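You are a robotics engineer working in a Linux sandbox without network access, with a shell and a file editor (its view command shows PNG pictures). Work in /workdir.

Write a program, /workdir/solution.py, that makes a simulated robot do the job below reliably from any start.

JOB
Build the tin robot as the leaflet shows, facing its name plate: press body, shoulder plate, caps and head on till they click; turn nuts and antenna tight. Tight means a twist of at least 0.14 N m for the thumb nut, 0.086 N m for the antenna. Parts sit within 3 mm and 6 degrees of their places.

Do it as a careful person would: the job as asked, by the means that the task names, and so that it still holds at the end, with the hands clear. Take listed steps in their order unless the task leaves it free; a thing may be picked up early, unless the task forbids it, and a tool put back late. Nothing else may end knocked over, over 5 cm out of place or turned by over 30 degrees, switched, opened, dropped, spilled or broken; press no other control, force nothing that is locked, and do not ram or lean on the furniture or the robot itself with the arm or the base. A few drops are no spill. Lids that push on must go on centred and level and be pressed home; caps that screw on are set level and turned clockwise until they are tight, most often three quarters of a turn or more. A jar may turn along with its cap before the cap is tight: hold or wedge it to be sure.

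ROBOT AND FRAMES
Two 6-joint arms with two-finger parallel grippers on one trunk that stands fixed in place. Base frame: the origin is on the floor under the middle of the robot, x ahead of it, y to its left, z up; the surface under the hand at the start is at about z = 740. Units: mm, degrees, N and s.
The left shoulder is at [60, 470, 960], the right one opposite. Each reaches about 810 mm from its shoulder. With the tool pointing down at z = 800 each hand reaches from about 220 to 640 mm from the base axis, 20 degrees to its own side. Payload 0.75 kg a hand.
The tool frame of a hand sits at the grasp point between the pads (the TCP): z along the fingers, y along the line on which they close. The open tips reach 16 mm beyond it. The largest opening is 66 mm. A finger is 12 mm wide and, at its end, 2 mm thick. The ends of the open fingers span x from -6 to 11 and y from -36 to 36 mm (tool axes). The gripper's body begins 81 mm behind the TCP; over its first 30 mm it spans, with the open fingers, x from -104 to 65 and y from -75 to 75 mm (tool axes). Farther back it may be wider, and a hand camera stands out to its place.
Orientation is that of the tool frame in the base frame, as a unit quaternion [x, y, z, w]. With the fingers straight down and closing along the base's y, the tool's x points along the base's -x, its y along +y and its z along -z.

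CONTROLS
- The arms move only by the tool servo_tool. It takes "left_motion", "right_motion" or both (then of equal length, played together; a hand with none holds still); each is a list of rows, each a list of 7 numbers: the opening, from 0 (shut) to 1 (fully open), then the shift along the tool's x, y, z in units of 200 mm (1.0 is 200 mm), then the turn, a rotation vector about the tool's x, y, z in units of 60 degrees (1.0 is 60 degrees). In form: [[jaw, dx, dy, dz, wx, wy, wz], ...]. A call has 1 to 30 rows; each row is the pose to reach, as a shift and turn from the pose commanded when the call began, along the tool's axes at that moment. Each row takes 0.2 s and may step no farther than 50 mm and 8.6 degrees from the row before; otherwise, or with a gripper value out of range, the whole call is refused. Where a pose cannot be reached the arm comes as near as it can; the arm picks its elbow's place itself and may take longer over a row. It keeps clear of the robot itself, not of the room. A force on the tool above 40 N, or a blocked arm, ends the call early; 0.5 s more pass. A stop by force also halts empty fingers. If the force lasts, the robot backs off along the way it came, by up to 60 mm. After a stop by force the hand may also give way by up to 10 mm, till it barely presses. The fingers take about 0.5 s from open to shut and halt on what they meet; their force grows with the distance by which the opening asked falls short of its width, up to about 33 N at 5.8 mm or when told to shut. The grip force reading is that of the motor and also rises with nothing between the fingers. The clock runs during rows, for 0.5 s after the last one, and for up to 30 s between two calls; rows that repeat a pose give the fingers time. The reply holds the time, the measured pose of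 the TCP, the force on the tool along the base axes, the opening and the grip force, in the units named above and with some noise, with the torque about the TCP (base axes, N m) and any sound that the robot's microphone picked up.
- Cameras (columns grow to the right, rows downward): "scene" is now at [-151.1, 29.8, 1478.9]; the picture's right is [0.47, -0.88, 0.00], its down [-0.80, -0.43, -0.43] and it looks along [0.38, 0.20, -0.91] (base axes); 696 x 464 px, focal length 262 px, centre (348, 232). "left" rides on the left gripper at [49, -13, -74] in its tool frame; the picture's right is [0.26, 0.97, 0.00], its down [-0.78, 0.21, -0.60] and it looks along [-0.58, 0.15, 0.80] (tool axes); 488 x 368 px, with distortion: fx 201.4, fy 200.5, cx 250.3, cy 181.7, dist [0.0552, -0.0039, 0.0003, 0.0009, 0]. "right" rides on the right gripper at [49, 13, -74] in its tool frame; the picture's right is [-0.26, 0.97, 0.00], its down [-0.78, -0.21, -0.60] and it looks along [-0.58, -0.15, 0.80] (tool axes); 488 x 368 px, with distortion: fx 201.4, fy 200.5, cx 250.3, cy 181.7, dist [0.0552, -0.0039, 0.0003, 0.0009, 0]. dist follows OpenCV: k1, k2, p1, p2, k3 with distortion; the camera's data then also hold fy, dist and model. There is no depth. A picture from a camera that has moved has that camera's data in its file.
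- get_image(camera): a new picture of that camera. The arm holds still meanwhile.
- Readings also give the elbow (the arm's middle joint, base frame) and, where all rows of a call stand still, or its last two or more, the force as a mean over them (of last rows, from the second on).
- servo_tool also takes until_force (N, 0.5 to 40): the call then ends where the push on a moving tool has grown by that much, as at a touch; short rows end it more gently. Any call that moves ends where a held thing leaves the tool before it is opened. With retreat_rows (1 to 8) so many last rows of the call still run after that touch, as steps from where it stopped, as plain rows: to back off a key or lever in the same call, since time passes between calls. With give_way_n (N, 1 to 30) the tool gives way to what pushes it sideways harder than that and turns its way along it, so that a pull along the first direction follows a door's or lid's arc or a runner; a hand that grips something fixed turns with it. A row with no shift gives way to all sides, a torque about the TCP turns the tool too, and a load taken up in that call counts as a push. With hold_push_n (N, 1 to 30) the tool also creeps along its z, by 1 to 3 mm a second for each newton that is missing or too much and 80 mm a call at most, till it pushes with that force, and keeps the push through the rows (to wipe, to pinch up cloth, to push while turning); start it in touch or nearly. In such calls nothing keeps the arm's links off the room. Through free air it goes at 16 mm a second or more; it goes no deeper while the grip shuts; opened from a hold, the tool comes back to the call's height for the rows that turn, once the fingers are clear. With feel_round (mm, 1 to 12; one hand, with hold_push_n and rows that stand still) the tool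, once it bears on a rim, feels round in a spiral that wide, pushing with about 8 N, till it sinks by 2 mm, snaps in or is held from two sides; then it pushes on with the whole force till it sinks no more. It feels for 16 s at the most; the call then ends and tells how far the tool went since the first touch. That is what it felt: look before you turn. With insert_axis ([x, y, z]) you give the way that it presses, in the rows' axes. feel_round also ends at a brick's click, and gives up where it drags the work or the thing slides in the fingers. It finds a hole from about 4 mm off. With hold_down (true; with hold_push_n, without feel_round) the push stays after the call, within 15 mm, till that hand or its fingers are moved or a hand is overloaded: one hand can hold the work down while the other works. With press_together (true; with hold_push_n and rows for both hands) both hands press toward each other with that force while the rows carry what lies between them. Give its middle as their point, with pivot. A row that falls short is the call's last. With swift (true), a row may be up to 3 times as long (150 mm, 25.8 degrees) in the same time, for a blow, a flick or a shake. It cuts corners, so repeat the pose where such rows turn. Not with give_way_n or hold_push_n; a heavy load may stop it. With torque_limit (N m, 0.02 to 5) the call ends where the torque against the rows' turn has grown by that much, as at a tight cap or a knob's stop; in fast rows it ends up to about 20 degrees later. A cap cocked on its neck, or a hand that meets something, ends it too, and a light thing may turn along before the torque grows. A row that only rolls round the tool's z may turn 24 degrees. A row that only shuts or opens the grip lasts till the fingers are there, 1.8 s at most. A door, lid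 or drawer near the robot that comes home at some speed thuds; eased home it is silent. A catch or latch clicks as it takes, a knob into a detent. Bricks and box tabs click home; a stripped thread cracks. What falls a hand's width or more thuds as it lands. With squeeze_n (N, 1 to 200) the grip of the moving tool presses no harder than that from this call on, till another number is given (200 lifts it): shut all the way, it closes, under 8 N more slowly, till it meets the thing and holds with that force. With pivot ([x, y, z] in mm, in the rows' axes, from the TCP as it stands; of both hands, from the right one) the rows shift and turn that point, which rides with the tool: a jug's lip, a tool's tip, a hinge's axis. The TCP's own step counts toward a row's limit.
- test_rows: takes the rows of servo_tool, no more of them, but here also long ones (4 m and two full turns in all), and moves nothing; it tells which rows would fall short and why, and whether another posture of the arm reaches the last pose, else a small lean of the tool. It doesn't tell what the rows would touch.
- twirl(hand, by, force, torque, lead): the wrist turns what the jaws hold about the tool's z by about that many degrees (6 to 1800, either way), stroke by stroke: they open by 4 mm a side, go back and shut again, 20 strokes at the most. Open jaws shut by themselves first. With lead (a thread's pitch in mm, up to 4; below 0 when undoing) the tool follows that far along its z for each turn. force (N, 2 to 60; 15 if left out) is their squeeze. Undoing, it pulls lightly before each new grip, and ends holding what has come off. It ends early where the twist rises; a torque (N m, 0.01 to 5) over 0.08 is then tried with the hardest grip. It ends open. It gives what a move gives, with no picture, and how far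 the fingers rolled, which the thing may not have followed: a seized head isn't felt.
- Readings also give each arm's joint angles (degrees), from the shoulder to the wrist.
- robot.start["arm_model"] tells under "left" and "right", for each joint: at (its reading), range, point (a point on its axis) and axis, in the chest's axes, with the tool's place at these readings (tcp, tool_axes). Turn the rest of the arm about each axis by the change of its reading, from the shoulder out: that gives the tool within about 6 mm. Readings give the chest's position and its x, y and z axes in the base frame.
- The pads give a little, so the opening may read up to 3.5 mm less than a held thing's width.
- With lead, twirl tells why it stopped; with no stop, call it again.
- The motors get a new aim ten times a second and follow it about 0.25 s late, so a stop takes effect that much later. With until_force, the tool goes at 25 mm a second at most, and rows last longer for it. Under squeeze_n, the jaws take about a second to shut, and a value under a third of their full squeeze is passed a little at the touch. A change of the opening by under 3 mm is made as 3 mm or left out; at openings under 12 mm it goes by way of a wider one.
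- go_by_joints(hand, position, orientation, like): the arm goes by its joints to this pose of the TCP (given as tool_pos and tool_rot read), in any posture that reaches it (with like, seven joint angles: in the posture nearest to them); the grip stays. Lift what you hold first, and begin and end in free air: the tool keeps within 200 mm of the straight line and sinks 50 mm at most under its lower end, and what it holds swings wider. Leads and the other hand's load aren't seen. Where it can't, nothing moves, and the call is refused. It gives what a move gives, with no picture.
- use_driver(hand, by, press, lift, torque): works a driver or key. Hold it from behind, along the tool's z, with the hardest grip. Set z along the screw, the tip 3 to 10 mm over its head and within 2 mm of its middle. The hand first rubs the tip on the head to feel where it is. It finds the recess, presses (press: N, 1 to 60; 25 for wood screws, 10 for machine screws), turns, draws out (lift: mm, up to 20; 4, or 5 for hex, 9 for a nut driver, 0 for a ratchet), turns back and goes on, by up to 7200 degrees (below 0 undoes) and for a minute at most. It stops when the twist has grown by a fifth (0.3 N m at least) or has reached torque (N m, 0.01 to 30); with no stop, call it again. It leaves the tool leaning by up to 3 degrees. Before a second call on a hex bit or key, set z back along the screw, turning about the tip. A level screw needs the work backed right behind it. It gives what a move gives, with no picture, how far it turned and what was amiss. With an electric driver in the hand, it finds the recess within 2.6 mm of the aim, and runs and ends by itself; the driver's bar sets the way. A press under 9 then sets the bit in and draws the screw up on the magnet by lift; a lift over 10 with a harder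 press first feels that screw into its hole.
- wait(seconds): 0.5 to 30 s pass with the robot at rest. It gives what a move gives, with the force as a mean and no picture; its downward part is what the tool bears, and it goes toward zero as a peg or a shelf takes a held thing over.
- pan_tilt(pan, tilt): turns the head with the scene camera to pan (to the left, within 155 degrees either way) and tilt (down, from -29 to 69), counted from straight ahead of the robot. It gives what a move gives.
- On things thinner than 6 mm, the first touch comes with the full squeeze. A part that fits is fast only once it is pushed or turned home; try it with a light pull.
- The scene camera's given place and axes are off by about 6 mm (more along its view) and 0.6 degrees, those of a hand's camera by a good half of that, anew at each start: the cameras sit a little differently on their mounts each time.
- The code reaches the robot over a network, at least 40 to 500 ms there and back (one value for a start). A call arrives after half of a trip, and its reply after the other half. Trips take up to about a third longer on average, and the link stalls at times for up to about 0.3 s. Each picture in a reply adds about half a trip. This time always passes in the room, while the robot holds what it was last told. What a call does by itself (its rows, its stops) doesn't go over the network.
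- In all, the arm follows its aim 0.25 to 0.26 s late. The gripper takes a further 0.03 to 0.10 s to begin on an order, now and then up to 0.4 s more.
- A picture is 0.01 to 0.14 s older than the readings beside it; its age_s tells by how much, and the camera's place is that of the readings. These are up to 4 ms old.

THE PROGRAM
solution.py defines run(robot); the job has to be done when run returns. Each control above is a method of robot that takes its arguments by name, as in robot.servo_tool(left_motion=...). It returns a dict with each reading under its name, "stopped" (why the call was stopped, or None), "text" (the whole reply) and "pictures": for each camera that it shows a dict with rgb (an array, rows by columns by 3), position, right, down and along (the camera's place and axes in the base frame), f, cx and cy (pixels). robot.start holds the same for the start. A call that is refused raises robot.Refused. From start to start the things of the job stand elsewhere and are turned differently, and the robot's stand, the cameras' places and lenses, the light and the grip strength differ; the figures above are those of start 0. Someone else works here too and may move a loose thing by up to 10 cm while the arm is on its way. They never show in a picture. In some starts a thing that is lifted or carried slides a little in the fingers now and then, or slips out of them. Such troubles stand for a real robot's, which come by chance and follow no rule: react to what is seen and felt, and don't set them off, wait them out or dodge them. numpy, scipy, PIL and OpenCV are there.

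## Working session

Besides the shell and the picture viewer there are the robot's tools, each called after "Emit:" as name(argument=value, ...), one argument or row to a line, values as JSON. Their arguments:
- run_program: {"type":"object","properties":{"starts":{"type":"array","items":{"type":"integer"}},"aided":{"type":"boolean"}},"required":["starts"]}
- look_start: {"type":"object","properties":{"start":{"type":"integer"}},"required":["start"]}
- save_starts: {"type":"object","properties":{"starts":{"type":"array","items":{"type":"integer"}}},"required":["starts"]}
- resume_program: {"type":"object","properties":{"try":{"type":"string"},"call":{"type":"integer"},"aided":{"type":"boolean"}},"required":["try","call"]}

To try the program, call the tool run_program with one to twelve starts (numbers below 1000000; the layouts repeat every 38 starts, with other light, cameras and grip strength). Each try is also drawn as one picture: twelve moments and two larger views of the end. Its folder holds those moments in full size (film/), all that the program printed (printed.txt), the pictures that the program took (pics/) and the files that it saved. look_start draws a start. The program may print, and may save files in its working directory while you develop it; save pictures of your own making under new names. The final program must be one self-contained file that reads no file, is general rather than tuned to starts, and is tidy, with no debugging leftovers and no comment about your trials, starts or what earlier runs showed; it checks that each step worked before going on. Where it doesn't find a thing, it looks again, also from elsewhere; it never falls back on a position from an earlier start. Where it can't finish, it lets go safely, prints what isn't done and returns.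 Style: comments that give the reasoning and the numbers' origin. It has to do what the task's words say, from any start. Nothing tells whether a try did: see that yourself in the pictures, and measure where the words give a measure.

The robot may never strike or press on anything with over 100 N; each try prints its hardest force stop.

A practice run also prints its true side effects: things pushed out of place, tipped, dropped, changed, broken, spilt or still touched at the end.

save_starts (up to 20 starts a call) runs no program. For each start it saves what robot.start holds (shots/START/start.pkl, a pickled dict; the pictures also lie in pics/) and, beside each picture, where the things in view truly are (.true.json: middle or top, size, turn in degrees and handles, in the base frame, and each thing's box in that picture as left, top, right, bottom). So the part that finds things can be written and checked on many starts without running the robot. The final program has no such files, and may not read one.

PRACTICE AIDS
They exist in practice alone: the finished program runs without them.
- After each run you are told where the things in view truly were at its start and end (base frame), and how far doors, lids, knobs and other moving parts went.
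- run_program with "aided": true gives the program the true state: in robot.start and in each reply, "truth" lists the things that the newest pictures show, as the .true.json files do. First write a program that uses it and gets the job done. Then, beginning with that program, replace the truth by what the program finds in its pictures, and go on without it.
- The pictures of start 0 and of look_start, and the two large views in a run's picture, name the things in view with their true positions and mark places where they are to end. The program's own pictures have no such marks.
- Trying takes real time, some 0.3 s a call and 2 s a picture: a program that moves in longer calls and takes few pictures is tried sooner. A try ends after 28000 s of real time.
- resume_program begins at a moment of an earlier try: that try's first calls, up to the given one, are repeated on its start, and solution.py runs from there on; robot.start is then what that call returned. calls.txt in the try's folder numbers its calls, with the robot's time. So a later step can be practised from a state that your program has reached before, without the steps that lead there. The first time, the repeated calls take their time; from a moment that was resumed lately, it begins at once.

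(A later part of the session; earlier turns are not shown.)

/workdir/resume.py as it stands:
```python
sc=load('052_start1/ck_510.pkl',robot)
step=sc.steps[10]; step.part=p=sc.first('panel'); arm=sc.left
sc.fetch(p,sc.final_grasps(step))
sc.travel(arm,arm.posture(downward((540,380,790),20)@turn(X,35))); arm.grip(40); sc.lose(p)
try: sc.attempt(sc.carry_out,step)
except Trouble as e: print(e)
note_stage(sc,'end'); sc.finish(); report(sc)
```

```bash
cd /workdir; ls; wc -l src/*.py; cat make.py; cat solution.py; cat xp.py
```

```text
__pycache__
dev.py
devsol.py
dimfit.py
dims.pkl
dry.py
e1.py
e2.py
ed.py
fin.py
hv.py
lay
lib0.py
make.py
models.py
mont.py
o.sh
old
pics
rebuild.py
res_0.pkl
res_2.pkl
resume.py
runs
shots
show.py
sm.sh
solution.py
src
src_bak1
src_bak2
start0
t.py
t2.py
t3.py
t4.py
t5.py
t6.py
topview.py
v
xp.py
   221 src/a_geom.py
   126 src/b_parts.py
   361 src/c_vision.py
   109 src/d_kin.py
   220 src/e_arm.py
   272 src/f_scene.py
   402 src/g_find.py
   353 src/h_handle.py
   493 src/i_build.py
   137 src/j_job.py
  2694 total
import glob,re,ast,sys
text=''.join(open(f).read() for f in sorted(glob.glob('/workdir/src/*.py')))
text=''.join(l for l in text.splitlines(True) if not re.match(r'\s*note(_\w+)?\(',l))
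ast.parse(text); assert 'note' not in re.sub(r'#.*','',text), [l for l in text.splitlines() if 'note' in l]
open(sys.argv[1] if len(sys.argv)>1 else '/workdir/final.py','w').write(text); print(len(text.splitlines()),'lines')
import sys; sys.path.insert(0,'/workdir')
from xp import *
def run(robot):
    if robot.start['time_s']>1:
        exec(open('/workdir/resume.py').read(),dict(globals(),robot=Rec(robot))); return
    sc=Job(Rec(robot)); sc.run(); note_stage(sc,'end'); report(sc)
# helpers for experiments
import dev
from dev import *
import pickle as _p
class G: n=0; t0=time.time(); quiet=False
def note(*a):
    if not G.quiet: open('out.txt','a').write('%d '%G.n+' '.join('%.2f'%x if isinstance(x,float) else str(x) for x in a)+'\n')
def note_joints(arm):
    if G.quiet: return
    import re
    T,ax,pt=arm.linkage.frames(arm.q); M=np.array(eval(re.search(arm.side+r'_ft_torque: (\[.*?\])',arm.text).group(1)))
    tau=np.cross(ax,T[:3,3]-pt)@arm.force/1000+ax@M
    open('joints.txt','a').write(' '.join('%.3f'%x for x in np.r_[G.n,arm.side=='left',arm.sure,arm.q,arm.aim,arm.lean,tau])+'\n')
def note_fit(sc,viewers,views,parts,found,seen,jump):
    if G.quiet: return
    note('    fit',''.join(v.side[0] for v in viewers),' '.join('%s %.2f/%d'%(p.kind,found[p],seen[p]) for p in parts),'jump %.1f'%jump)
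    for v,S in zip(viewers,views): cv2.imwrite('ov_%04d%s.jpg'%(G.n,v.side[0]),overlay(S,2,False))
def note_drafts(view,blob,best):
    note('    blob',len(blob),view.ground(blob.mean(0),12)[0][:2].round(),' | '.join('%s %s %d g%d q%.2f l%d'%(d.part.kind,'xyz'[np.abs(d.rest[2,:3]).argmax()]+'+-'[int(d.rest[2,:3].sum()<0)],heading((d.P@inv(d.rest))[:3,0]),d.gain,d.quality,d.lead) for d in sorted(best,key=lambda d:-d.lead)[:3]))
def note_error(e):
    if not isinstance(e,Trouble):
        import traceback; note('EXCEPTION',traceback.format_exc())
def note_view(sc,arm,point):
    if not G.quiet: sc.truth=sc.robot.truth; save(sc,'view',point)
def note_stage(sc,tag):
    if G.quiet: return
    sc.truth=sc.robot.truth; save(sc,tag)
    k=tag.split()[-1]
    if sc.truth and tag.startswith('done'):
        for cam in ('left',): 
            note('   truth',[(np.round(to_step(inv(truth_pose(st)[1])@truth_pose(t)[1]),1).tolist()) for st in sc.truth if st['name']=='robot stand' for t in sc.truth if NAME.get(t['name'])==k and t['foot_top_z'][0]>750])
def report(sc):
    seen={}
    def grab(cam):
        sc.robot.get_image(camera=cam)
        for t in sc.robot.truth or []: seen[t['name'],tuple(np.round(t['centre']))]=t
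    grab('scene'); st=sc.built('stand')
    for arm,yaw,z in ((sc.left,0,200),(sc.right,0,200)):
        p=st.T[:3,3]+z*Z; f=heading(p-arm.linkage.shoulder)
        for pitch,d in product((45,30,60),(200,240,280)):
            q=arm.posture(sc.aimed(arm,p,downward(p,f+yaw,pitch),d,(0,-.5)))
            if q is not None and sc.gaps(arm,arm.balls(q),sc.obstacles()).min()>15:
                sc.travel(arm,q,66); grab(arm.side); sc.park(arm); break
    json.dump(list(seen.values()),open('final.json','w'))
for _k in ('note_error','note_stage','note','note_joints','note_fit','note_drafts','note_view'): setattr(dev,_k,globals()[_k])
class Rec:
    "wraps the robot: counts calls and logs"
    def __init__(s,robot,n0=0): s.r=robot; s.start=robot.start; s.Refused=robot.Refused; G.n=n0; s.truth=robot.start.get('truth'); s.log=open('log.txt','a'); s.last=robot.start
    def __getattr__(s,k):
        f=getattr(s.r,k)
        def call(**kw):
            t0=time.time()
            try: r=f(**kw)
            except s.Refused as e:
                note('REFUSED',k,e); raise
            G.n+=1; s.last=r
            if r.get('truth'): s.truth=r['truth']
            if G.n<8 and r.get('truth') and kw.get('camera')=='scene': json.dump(r['truth'],open('/workdir/lay/%d.json'%(int(os.getcwd().split('start')[-1])%38),'w'))
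            t=r['text']; s.log.write('#%d %s %s real %.1f\n%s\n'%(G.n,k,{a:(b if 'motion' not in a else len(b)) for a,b in kw.items()},time.time()-t0,t if k!='get_image' else '')); s.log.flush()
            extra=[l for l in t.split('\n') if l and k!='get_image' and not l.startswith(('time_s','left_','right_','chest','head pan','left joints allow','right joints allow'))]
            if extra: note('  >>',k,' | '.join(extra)[:400])
            return r
        return call
class _P(_p.Pickler):
    def persistent_id(s,o):
        if isinstance(o,Rec): return 'robot'
        if o is Finder.UNKNOWN: return 'unknown'
        if isinstance(o,Shape):
            for k,v in SHAPES.items():
                if o is v: return 'shape:'+k
        if isinstance(o,Grip):
            for k,v in GRIPS.items():
                if o in v: return 'grip:%s:%d'%(k,v.index(o))
class _U(_p.Unpickler):
    def persistent_load(s,i): return s.robot if i=='robot' else Finder.UNKNOWN if i=='unknown' else SHAPES[i[6:]] if i[0]=='s' else GRIPS[i.split(':')[1]][int(i.split(':')[2])]
def save(obj,tag='',point=None):
    obj.point=point
    for a in obj.arms: a.picture.maps={}
    _P(open('ck_%d.pkl'%G.n,'wb')).dump((G.n,obj)); note('CHECKPOINT',tag,'real %.0f'%(time.time()-G.t0))
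def load(path,robot=None):
    u=_U(open('/workdir/runs/'+path,'rb')); u.robot=robot; G.n,obj=u.load()
    new=[Step(*s) for s in STEPS]
    for a,b in zip(getattr(obj,'steps',[]),new):
        a.__dict__.update({k:v for k,v in b.__dict__.items() if k not in('part','spin','done')})
    for a in obj.arms: a.__dict__.setdefault('clicks',0); a.picture.maps={}
    if hasattr(obj.left,'grasp') and not hasattr(obj.left.grasp.grip,'flat'): obj.left.grasp.grip.flat=False; obj.left.grasp.grip.short=0
    for p in obj.kit: p.__dict__.setdefault('ups',RESTS[p.kind][:1])
    return obj
def stub(sc,things,extra=()):
    for n,T in [truth_pose(t) for t in things if t['name'] in NAME]+list(extra):
        if n not in('key','panel'): sc.lay(Part(n),T)
def hull(pts): return ConvexHull(np.array(pts,float)).equations
class Aided(Builder):
    def seek(s,arm,part):
        c=[truth_pose(t)[1] for t in s.robot.truth if NAME.get(t['name'])==part.kind]
        note('SEEK',part.kind,len(c))
        if c and part.host is None: s.lay(part,min(c,key=lambda T:np.linalg.norm(T[:3,3]-part.T[:3,3])))
        s.fit([arm],[part],(12,8,4,2),30)
def setup4(robot):
    sc=Aided(robot); R=lambda k,up,x,y,yaw:(k,shift(x,y)@turn(Z,yaw)@resting(SHAPES[k],np.array(up,float)))
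    things=json.load(open('/workdir/shots/4/pics/000_scene.true.json'))['things']
    stub(sc,things,[R('shoulder',Z,328.4,-37.9,65),R('head',Y,364+3,-385-7,-30),R('cap',Z,534,-101,0),R('cap',Z,640,-215,0),R('antenna',Y,594,-110,66),R('rack',Z,635.3,361.8,-84)])
    rack=sc.parts[-1]
    for n,T in [truth_pose(t) for t in things]:
        if n in('key','panel'): sc.put(Part(n),rack,inv(rack.T)@T,[1,.5,.5,2,1,1])
    sc.parts[0].built=True
    sc.fixtures=[(shift(712,156,740),LEAFLET)]; sc.table=hull([(270,-620),(270,790),(980,790),(980,-620)])
    sc.steps=[Step(*s) for s in STEPS]
    return sc
def nearest(sc,step):
    step.part=min((p for p in sc.parts if p.kind==step.kind and not p.built),key=lambda p:np.linalg.norm(p.centre-sc.left.linkage.shoulder))
def do(sc,k):
    step=sc.steps[k]; nearest(sc,step); sc.fetch(step.part,sc.final_grasps(step)); save(sc,'held %d %s'%(k,step.kind))
    v=sc.put_on(step); save(sc,'in %d'%k)
    if step.finish=='screw': sc.screw(step)
    else:
        if step.finish=='press': sc.press(step)
        sc.leave(step,v)
    save(sc,'done %d %s'%(k,step.kind))
def why(sc,arm,part,g,P=None,obs=None):
    P=part.T if P is None else P; T=sc.tool_for(P,g); q=arm.posture(T)
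    if q is None: return 'ik'
    way=[q]+[arm.posture(U,q,2.0) for U in (T@shift(0,0,-20),T@shift(0,0,-sc.BACK),raised(T,30))]
    if any(p is None for p in way): return 'ik2'
    b=np.concatenate([arm.balls(p,g.gape) for p in way[:3]])
    o=['low %.1f self %.1f'%(b[:,2].min()-740,part.shape.gaps(apply(inv(P),b[:,:3]),b[:,3]).min())]
    for p in sc.parts:
        d=p.shape.gaps(apply(inv(p.T),b[:,:3]),b[:,3]).min()
        if d<6 and p is not part: o.append('%s %.1f'%(p.kind,d))
    o.append('fix %.1f'%min(s.gaps(apply(inv(U),b[:,:3]),b[:,3]).min() for U,s in sc.fixtures)); o.append('tab %.1f'%(b[:,2]-b[:,3]-740)[b[:,3]>=5].min())
    return ' '.join(o)
def why_seat(sc,step,g):
    arm=sc.left; out=[]
    for spin in range(0,360,max(REPEAT.get(step.kind,360),90)):
        way=[arm.posture(sc.goal(step,d,spin)@g.H,None,3.) for d in (step.gates[0]+20,step.gates[0],step.gates[0]/2,0)]
        if any(q is None for q in way): out.append('ik'); continue
        b=np.concatenate([arm.balls(q,g.grip.width+6) for q in way])
        out.append(str([(p.kind,round(float(d),1)) for p in sc.parts if p is not step.part for d in [p.shape.gaps(apply(inv(p.T),b[:,:3]),b[:,3]).min()] if d<4]))
    return out
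def dry(sc,verbose=True):
    fin=lambda g:g.grip.final and not g.tilt; moves=0; fails=[]; t0=time.time()
    site=sc.choose_site(); st=sc.built('stand'); cor=sc.corridor(st.T[:2,3],site)
    if np.linalg.norm(site-st.T[:2,3])>=25:
        for p in sc.loose():
            if sc.within(p,cor):
                try: a,g,P=sc.next_move(p,[g for g in grasps(p.kind) if fin(g)],cor); sc.lay(p,P); moves+=1
                except Trouble as e: fails.append('clear '+p.kind)
        sc.lay(st,shift(*(site-st.T[:2,3]))@st.T)
    clear=moves
    for step in sc.steps:
        nearest(sc,step); t=time.time(); f=sc.final_grasps(step); p=step.part
        try:
            for n in range(5):
                a,g,P=sc.next_move(p,f)
                if verbose: print(step.kind,a.side,g.grip.centre,g.spin,g.tilt,p.centre,P is not None and P[:3,3],'%.1f'%(time.time()-t))
                if P is None: break
                sc.lay(p,P); moves+=1
            else: fails.append('loop '+p.kind)
        except Trouble as e:
            fails.append(p.kind)
            if verbose:
                print(e,p.centre,time.time()-t)
                for g in grasps(p.kind):
                    if (g.tilt==0 or p.T[2,2]<.5 and abs(g.tilt) in (40,50)) and g.spin%180==0 and verbose>1: print('    ',g.grip.centre,g.spin,g.tilt,[why(sc,a,p,g) for a in sc.arms],why_seat(sc,step,g) if g.tilt==0 else '')
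        sc.put(p,sc.built(step.host),step.seat,np.ones(6)); p.built=True
    return site,clear,moves,fails,round(time.time()-t0)
def tr(robot,name,sc=None):
    robot.get_image(camera='right'); 
    note('TRUTH',[(t['centre'],t['yaw'],t['tilt'],t['foot_top_z']) for t in robot.truth if name in t['name']])
```

```bash
cd /workdir; wc -c src/*.py; cat src/a_geom.py src/b_parts.py
```

```text
  9037 src/a_geom.py
  7653 src/b_parts.py
 17303 src/c_vision.py
  5809 src/d_kin.py
 11225 src/e_arm.py
 13598 src/f_scene.py
 23206 src/g_find.py
 20108 src/h_handle.py
 27313 src/i_build.py
  5591 src/j_job.py
140843 total
import math
from functools import cache, cached_property
from itertools import islice, product

import cv2
import numpy as np
from scipy import ndimage
from scipy.spatial import ConvexHull
from scipy.spatial.distance import cdist
from scipy.spatial.transform import Rotation

# ---------------------------------------------------------------------------
# Poses: 4 x 4 matrices in mm; angles in degrees unless a name says otherwise.
# ---------------------------------------------------------------------------

X, Y, Z = np.eye(3)
RAD = math.pi / 180


def unit(v):
    return np.asarray(v, float) / (np.linalg.norm(v) + 1e-12)


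def wrap(angle):
    return (angle + 180) % 360 - 180


def shift(x=0.0, y=0.0, z=0.0):
    T = np.eye(4)
    T[:3, 3] = x, y, z
    return T


def turn(axis, angle):
    T = np.eye(4)
    T[:3, :3] = cv2.Rodrigues(unit(axis) * (angle * RAD))[0]
    return T


def pose(position, axes):
    T = np.eye(4)
    T[:3, :3] = axes[:3, :3]
    T[:3, 3] = position
    return T


def inv(T):
    return pose(-T[:3, :3].T @ T[:3, 3], T[:3, :3].T)


def apply(T, points):
    return np.asarray(points, float) @ T[:3, :3].T + T[:3, 3]


def from_step(d):
    """The pose for six numbers: a shift in mm and a rotation vector in degrees."""
    return pose(d[:3], cv2.Rodrigues(np.asarray(d[3:], float) * RAD)[0])


def to_step(T):
    return np.r_[T[:3, 3], Rotation.from_matrix(T[:3, :3]).as_rotvec(degrees=True)]


def adjoint(T):
    """Carries a small step from the frame T into the frame that T is given in."""
    R = T[:3, :3]
    A = np.zeros((6, 6))
    A[:3, :3] = A[3:, 3:] = R
    A[:3, 3:] = np.cross(T[:3, 3], R.T).T * RAD
    return A


def blend(A, B, t):
    return A @ from_step(t * to_step(inv(A) @ B))


def heading(v):
    return math.degrees(math.atan2(v[1], v[0]))


def angle_between(a, b):
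    return math.degrees(math.acos(np.clip(unit(a) @ unit(b), -1, 1)))


# ---------------------------------------------------------------------------
# Shapes: a part is a union of convex solids, with flat marks on their faces.
# ---------------------------------------------------------------------------

def circle(r, n=24):
    a = (np.arange(n) + 0.5) * 2 * math.pi / n
    # The polygon is a little larger than the circle, so that their mean widths agree.
    return np.c_[np.cos(a), np.sin(a)] * r * (math.pi / n) / math.sin(math.pi / n)


def rect(w, d, r=0.0):
    signs = [(1, 1), (-1, 1), (-1, -1), (1, -1)]
    if r <= 0:
        return np.array(signs) * [w / 2, d / 2]
    return np.array([[sx * (w / 2 - r) + r * math.cos(a), sy * (d / 2 - r) + r * math.sin(a)]
                     for k, (sx, sy) in enumerate(signs) for a in (k * 90 + np.array([0, 30, 60, 90])) * RAD])


class Solid:
    """A convex solid, lofted through level outlines [(z, points), ...] from the bottom up.

    `outline` and `crease` tell how much its outline and its inner edges count in a fit."""

    def __init__(self, levels, colour, at=np.eye(4), crease=0.5, outline=1.0, hides=True):
        self.colour, self.hides = colour, hides
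        V = apply(at, np.concatenate([np.c_[p, np.full(len(p), z)] for z, p in levels]))
        m, n = len(levels), len(levels[0][1])
        faces = [[i * n + k, i * n + (k + 1) % n, (i + 1) * n + (k + 1) % n, (i + 1) * n + k]
                 for i in range(m - 1) for k in range(n)]
        faces += [list(range(n))[::-1], list(range((m - 1) * n, m * n))]
        normals = np.array([unit(np.cross(V[f], V[f[1:] + f[:1]]).sum(0)) for f in faces])
        normals *= np.sign(np.linalg.det(at))
        self.vertices, self.faces = V, faces
        self.planes = np.c_[normals, -(V @ normals.T).max(0)]
        sides = {}
        for j, f in enumerate(faces):
            for a, b in zip(f, f[1:] + f[:1]):
                sides.setdefault((min(a, b), max(a, b)), []).append(j)
        self.ends = V[np.array(list(sides))]
        self.sides = self.planes[np.array(list(sides.values()))]
        sharp = (self.sides[:, 0, :3] * self.sides[:, 1, :3]).sum(1) < math.cos(50 * RAD)
        self.weights = np.c_[np.full(len(sharp), outline), crease * sharp]


class Mark:
    """A hole or a printed figure on a face: a convex outline in the x-y plane of `at`, seen from +z.

    With weight 0 it only counts where areas of colour are compared."""

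    def __init__(self, points, colour, at, weight=1.0):
        self.colour, self.film = colour, Solid([(-0.3, points), (0.3, points)], colour, at)
        self.vertices = apply(at, np.c_[points, np.zeros(len(points))])
        self.ends = np.stack([self.vertices, np.roll(self.vertices, -1, 0)], 1)
        # Its plane is put 15 mm out, so that it only counts when it is not seen at a grazing angle.
        self.sides = np.tile(np.r_[at[:3, 2], -at[:3, 2] @ at[:3, 3] - 15], (len(points), 2, 1))
        self.weights = np.tile([0, weight], (len(points), 1))


def box(w, d, z0, z1, colour, x=0.0, y=0.0, corner=0.0, **kw):
    outline = rect(w, d, corner) + [x, y]
    return Solid([(z0, outline), (z1, outline)], colour, **kw)


def lathe(profile, colour, x=0.0, y=0.0, n=24, **kw):
    return Solid([(z, circle(r, n) + [x, y]) for z, r in profile], colour, **kw)


def rod(diameter, z0, z1, colour, x=0.0, y=0.0, **kw):
    return lathe([(z0, diameter / 2), (z1, diameter / 2)], colour, x, y, **kw)


def ball(diameter, z, colour, **kw):
    a = np.array([-75, -45, -15, 15, 45, 75]) * RAD
    return lathe(list(zip(z + 0.51 * diameter * np.sin(a), 0.51 * diameter * np.cos(a))), colour, n=12, **kw)


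class Shape:
    def __init__(self, *items):
        self.solids = [s for s in items if isinstance(s, Solid) and s.hides]
        self.films = [s.film for s in items if isinstance(s, Mark)]
        self.vertices = np.concatenate([s.vertices for s in items])
        self.low, self.high = self.vertices.min(0), self.vertices.max(0)
        self.centre = (self.low + self.high) / 2
        self.radius = np.linalg.norm(self.vertices - self.centre, axis=1).max()
        self.planes = np.concatenate([s.planes for s in self.solids])
        self.first_planes = np.cumsum([0] + [len(s.planes) for s in self.solids[:-1]])
        self.solid_colours = np.array([s.colour for s in self.solids])
        self.ends, self.sides, self.weights = (np.concatenate([getattr(s, k) for s in items])
                                               for k in ('ends', 'sides', 'weights'))
        each = [len(s.ends) for s in items]
        self.middles = np.repeat([s.vertices.mean(0) for s in items], each, axis=0)
        self.colours = np.repeat([s.colour for s in items], each)
        self.printed = np.repeat([isinstance(s, Mark) for s in items], each)

    @cached_property
    def painted(self):
        """The shape with its marks as thin solids, so that rays see them."""
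        return Shape(*self.solids, *self.films)

    @cached_property
    def balls(self):
        """Balls of 5 mm radius that fill the shape roughly, for when it is carried."""
        spans = [np.linspace(a + 4, b - 4, int((b - a) / 11) + 1) if b - a > 11 else [(a + b) / 2]
                 for a, b in zip(self.low, self.high)]
        grid = np.stack(np.meshgrid(*spans), -1).reshape(-1, 3)
        grid = grid[self.gaps(grid, np.zeros(len(grid))) < 4]
        return np.c_[grid, np.full(len(grid), 5.0)]

    def gaps(self, points, radii):
        """How far each ball is from the shape at the least; 30 stands for more."""
        gaps = np.full(len(points), 30.0)
        outside = np.linalg.norm(np.maximum(np.maximum(self.low - points, points - self.high), 0), axis=1)
        near = np.flatnonzero(outside - radii < 30)
        if len(near):
            heights = points[near] @ self.planes[:, :3].T + self.planes[:, 3]
            nearest = np.maximum.reduceat(heights, self.first_planes, axis=1).min(1)
            gaps[near] = np.minimum(np.where(outside[near] > 0, np.maximum(nearest, outside[near]), nearest) - radii[near], 30)
        return gaps

    def edge_weights(self, eye):
        facing = self.sides @ np.r_[eye, 1] > 0
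        return self.weights[:, 0] * (facing[:, 0] != facing[:, 1]) + self.weights[:, 1] * facing.all(1)

    def cast(self, eye, rays, margin=0.0):
        """For unit rays from the eye: the distance to the first solid (inf if none) and its colour."""
        depth, colour = np.full(len(rays), np.inf), np.zeros(len(rays), int)
        to_centre = self.centre - eye
        near = np.flatnonzero(to_centre @ to_centre - (rays @ to_centre) ** 2 < (self.radius + abs(margin)) ** 2)
        if len(near):
            rate = rays[near] @ self.planes[:, :3].T
            rate[np.abs(rate) < 1e-9] = 1e-9
            t = (margin - self.planes @ np.r_[eye, 1]) / rate
            enter = np.maximum.reduceat(np.where(rate < 0, t, 0), self.first_planes, axis=1)
            leave = np.minimum.reduceat(np.where(rate > 0, t, np.inf), self.first_planes, axis=1)
            enter[enter >= leave] = np.inf
            depth[near], colour[near] = enter.min(1), self.solid_colours[enter.argmin(1)]
        return depth, colour


# ---------------------------------------------------------------------------
# The parts, as measured in close pictures. Each frame has its origin in the
# middle of the part's bottom, z up, the robot's front toward -y and its key
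# side toward +x. Outlines are up to 0.8 mm under size, as the edges are bevelled.
# ---------------------------------------------------------------------------

TABLE, RED, BLUE, YELLOW, BRASS, ORANGE, BLACK, STEEL, CREAM, WOOD, HOLE, FINGER = range(12)
TABLE_Z = 740.0
PIXEL_CENTRE = 0.5
EDGE_NOISE = 1.0
SWELL, SLIDE = 0.4, 0.15
FOUND = 0.4
FRONT, REAR, RIGHT, LEFT, UNDER = turn(X, 90), turn(X, -90), turn(Y, 90), turn(Y, -90), turn(X, 180)
BOTH = (-1, 1)


def hole(diameter, x, y, z, weight=1.0):
    return Mark(circle(diameter / 2, 16), HOLE, shift(x, y, z), weight)


def wall(w, d, z0, z1, x, y):
    return box(w, d, z0, z1, BLUE, x, y, crease=0, outline=0)


def claw():
    a = np.array([-50, -20, 20, 60, 90, 120, 160, 200, 230]) * RAD
    outline = np.c_[np.cos(a), np.sin(a)] * 13.8 + [0, -65.4]
    return Solid([(5, outline), (11, outline)], RED, crease=0, outline=0.3)


def dome(radius, z0, z1):
    a = np.array([0, 20, 40, 60, 80]) * RAD
    return [(0, radius)] + list(zip(z0 + (z1 - z0) * np.sin(a), radius * np.cos(a)))


def finger(side):
    """A finger with its pad at y = 0, in the tool's axes: a wedge, the bulge of its hinge, and its root."""
    mirror = np.diag([1.0, side, 1, 1])

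    def section(x0, x1, y0, y1):
        return np.array([[x1, y1], [x0, y1], [x0, y0], [x1, y0]])

    root = section(-23, 24, 7.3, 25.8)
    return Shape(Solid([(-55, section(-26, 23, 6.8, 31)), (16.2, section(-1.3, 8.6, 0, 1.8))], FINGER, mirror, crease=0),
                 rod(19, 12, 25.8, FINGER, at=mirror @ shift(18, 0, -49.5) @ REAR, n=20, crease=0),
                 Solid([(-85, root), (-55, root)], FINGER, mirror, crease=0, outline=0))


FINGERS = {side: finger(side) for side in BOTH}
PALM = Shape(box(74, 150, -115, -81, FINGER), box(70, 50, -140, -81, FINGER, x=-69), box(70, 70, -220, -115, FINGER),
             box(30, 50, -100, -68, FINGER, x=50))
# The robot's own deck in the base frame, as far as test_rows reports it.
DECK = Shape(box(600, 1200, 0, 837, BLACK, x=-121))
# The leaflet leans back by 30 degrees from its foot line, which lies along y; its prop is behind it.
LEAFLET = Shape(Solid([(0, rect(230, 440) + [110, 0]), (270, rect(8, 440) + [154, 0])], CREAM))
SHAPES = {
    'stand': Shape(box(129.1, 99.2, 2.5, 14.7, BLACK, corner=2, crease=0.3),
                   *[rod(5.6, 15, 100, STEEL, s * 22, 6, n=12) for s in BOTH],
                   *[rod(4.5, 15, 24, STEEL, s * 22, -18, n=12, outline=0.5) for s in BOTH]),
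    'foot': Shape(box(31.4, 56.4, 0.6, 16, RED, corner=4.7), hole(7, 0, 11.6, 16),
                  *[Mark(rect(22, 3), STEEL, shift(0, y, 16.3)) for y in (-9, -15, -21)]),
    'leg': Shape(rod(24, 0.5, 46, STEEL, crease=1), hole(6.7, 0, 0, 46)),
    'hip': Shape(box(80, 56, 0, 4.3, YELLOW, corner=1), box(69, 45.1, 4.3, 11, YELLOW),
                 *[hole(6.7, s * 22, 0, 11) for s in BOTH]),
    'nut': Shape(rod(19.4, 0.4, 14, BRASS), hole(6.5, 0, 0, 14)),
    'body': Shape(box(80, 56, 0, 72, BLUE, corner=3, hides=False), wall(74, 50, 26, 45.4, 0, 0), wall(74, 8.5, 45, 65, 0, -20.4),
                  *[wall(78, 3.8, 0, 72, 0, s * 26) for s in BOTH], *[wall(3.8, 54, 0, 72, s * 38, 0) for s in BOTH],
                  Mark(rect(12.6, 12.6), BRASS, shift(40, 3.8, 47.5) @ RIGHT), Mark(rect(12, 12), BLACK, shift(40.2, 3.8, 47.5) @ RIGHT, 0),
                  Mark(rect(40, 13), STEEL, shift(0, -28, 13.5) @ FRONT, 0), Mark(rect(44, 27), HOLE, shift(0, -28, 46.5) @ FRONT, 0),
                  Mark(rect(72.2, 48.4), BLUE, shift(0, 0, 72), 0.5), Mark(rect(72.2, 48.4), BLUE, UNDER, 0.5)),
    'motor': Shape(box(35.2, 25.3, 0.2, 34, BRASS), Mark(np.array([[2, -6], [14.2, 0], [2, 6]]), RED, shift(0, 0, 34)),
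                   Mark(rect(5.7, 5.7), HOLE, shift(17.7, 0, 18.5) @ RIGHT)),
    'key': Shape(box(25.4, 36, -1.9, 1.9, STEEL, corner=9.4, at=FRONT), box(42, 3.6, -1.8, 1.8, STEEL, x=-33.7)),
    'panel': Shape(box(55.8, 3.8, 0, 35.2, CREAM),
                   *[Mark(rect(6.4, 6.4), colour, shift(x, -2, 8.8) @ FRONT)
                     for x, colour in ((-13.3, RED), (-4.4, YELLOW), (13.3, BLUE))]),
    'rack': Shape(box(149.8, 44, 0, 14, WOOD, corner=1), box(7.5, 13.6, 14, 26.6, WOOD, 12.2, crease=0.2, outline=0.3)),
    'shoulder': Shape(box(124, 56, 6.2, 11.8, RED, corner=5), box(72, 48, 0, 6.2, RED, outline=0.3, crease=0),
                      *[box(8, 8, 11.8, 27.6, STEEL, s * 52) for s in BOTH],
                      *[rod(5.2, 27.6, 35.4, STEEL, s * 52, n=12) for s in BOTH],
                      rod(18.5, 11.8, 21.1, STEEL), box(11.8, 11.8, 21.1, 32.8, STEEL)),
    'arm': Shape(box(20.8, 22.7, 0, 15.8, BLUE, corner=2.8), Mark(rect(8.9, 8.9), HOLE, shift(0, 0, 15.8)),
                 rod(14.3, 11.4, 54, STEEL, at=shift(0, 0, 8) @ FRONT, n=12, outline=0.4, crease=0), claw()),
    'cap': Shape(lathe(dome(10.5, 8.4, 15.8), YELLOW, crease=0)),
    'ring': Shape(rod(29.8, 0.6, 10, BLACK), Mark(circle(10), BLACK, shift(0, 0, 10)), hole(19, 0, 0, 10.2, 0)),
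    'head': Shape(box(47.8, 41.6, 0, 37, BLUE, corner=4.5), rod(5.3, 37, 54.8, STEEL, n=12),
                  *[rod(13.1, 23.9, 26.9, RED, at=shift(0, 0, 20.3) @ side, n=16) for side in (LEFT, RIGHT)],
                  *[Mark(circle(5.5, 12), YELLOW, shift(s * 11, -20.8, 24) @ FRONT, 0) for s in BOTH],
                  Mark(rect(28, 7), HOLE, shift(0, -20.8, 8.5) @ FRONT, 0), Mark(rect(12.6, 12.6), HOLE, UNDER, 0.5)),
    'crown': Shape(lathe([(0, 15.7), (8.4, 15.7), (10, 13.8)], ORANGE), hole(6.1, 0, 0, 10)),
    'antenna': Shape(rod(17.4, 0.3, 13.6, STEEL), rod(2.8, 13.6, 38, STEEL, n=8, crease=0), ball(9.4, 41, RED),
                     Mark(circle(3.3, 16), HOLE, UNDER)),
}

TWINS = ('foot', 'leg', 'nut', 'arm', 'cap')
RACKED = {'key': (55, 0, 23), 'panel': (-39.5, 0, 4)}       # Where these two stand in the rack's slot.
# After how many degrees about its z a part looks the same again; ROUND parts are tried in steps of 15.
ROUND = 15
REPEAT = {'stand': 360, 'leg': ROUND, 'nut': ROUND, 'cap': ROUND, 'ring': ROUND, 'crown': ROUND, 'antenna': ROUND,
          'hip': 180, 'shoulder': 180}
ENDS_ALIKE = ('leg', 'nut', 'ring')
# The directions of each part that can be upward as it lies on the table, first the one in which such a kit is
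# laid out. The antenna's ball sinks by 8 degrees.
RESTS = {'stand': [Z], 'rack': [Z], 'foot': [Z, -Z, X, -X], 'leg': [Z, Y], 'hip': [Z, -Z], 'nut': [Z, Y],
         'body': [Y, Z, -Y, -Z, X, -X], 'motor': [Z, Y, -Y, X, -X, -Z], 'key': [Y], 'panel': [-Y, Y, Z],
         'shoulder': [Z], 'arm': [Z, -Z], 'cap': [Z], 'ring': [Z, Y], 'head': [Y, -Y, Z], 'crown': [Z, -Z],
         'antenna': [turn(X, -8)[:3, 1], Z]}


def resting(shape, up):
    """The pose of a shape on the table, with its direction `up` upward and its middle over the origin."""
    R = turn(np.cross(up, Z) if abs(up[2]) < 0.9999 else X, angle_between(up, Z))
    # The outlines of standing parts begin just above their bottoms, where the edges are bevelled.
    bottom = 0 if up[2] > 0.999 and shape.low[2] >= 0 else apply(R, shape.vertices)[:, 2].min()
    return shift(*-apply(R, shape.centre)[:2], TABLE_Z - bottom) @ R


def settled(shape, P):
    """Where a part comes to rest when it is let go at P: one that leans a little rocks upright."""
    up = P[2, :3]
    if not 0.9 < up[2] < 0.9999:
        return P
    R = turn(np.cross(P[:3, 2], Z), angle_between(up, Z)) @ P
    return pose([*P[:2, 3], TABLE_Z], R)
```

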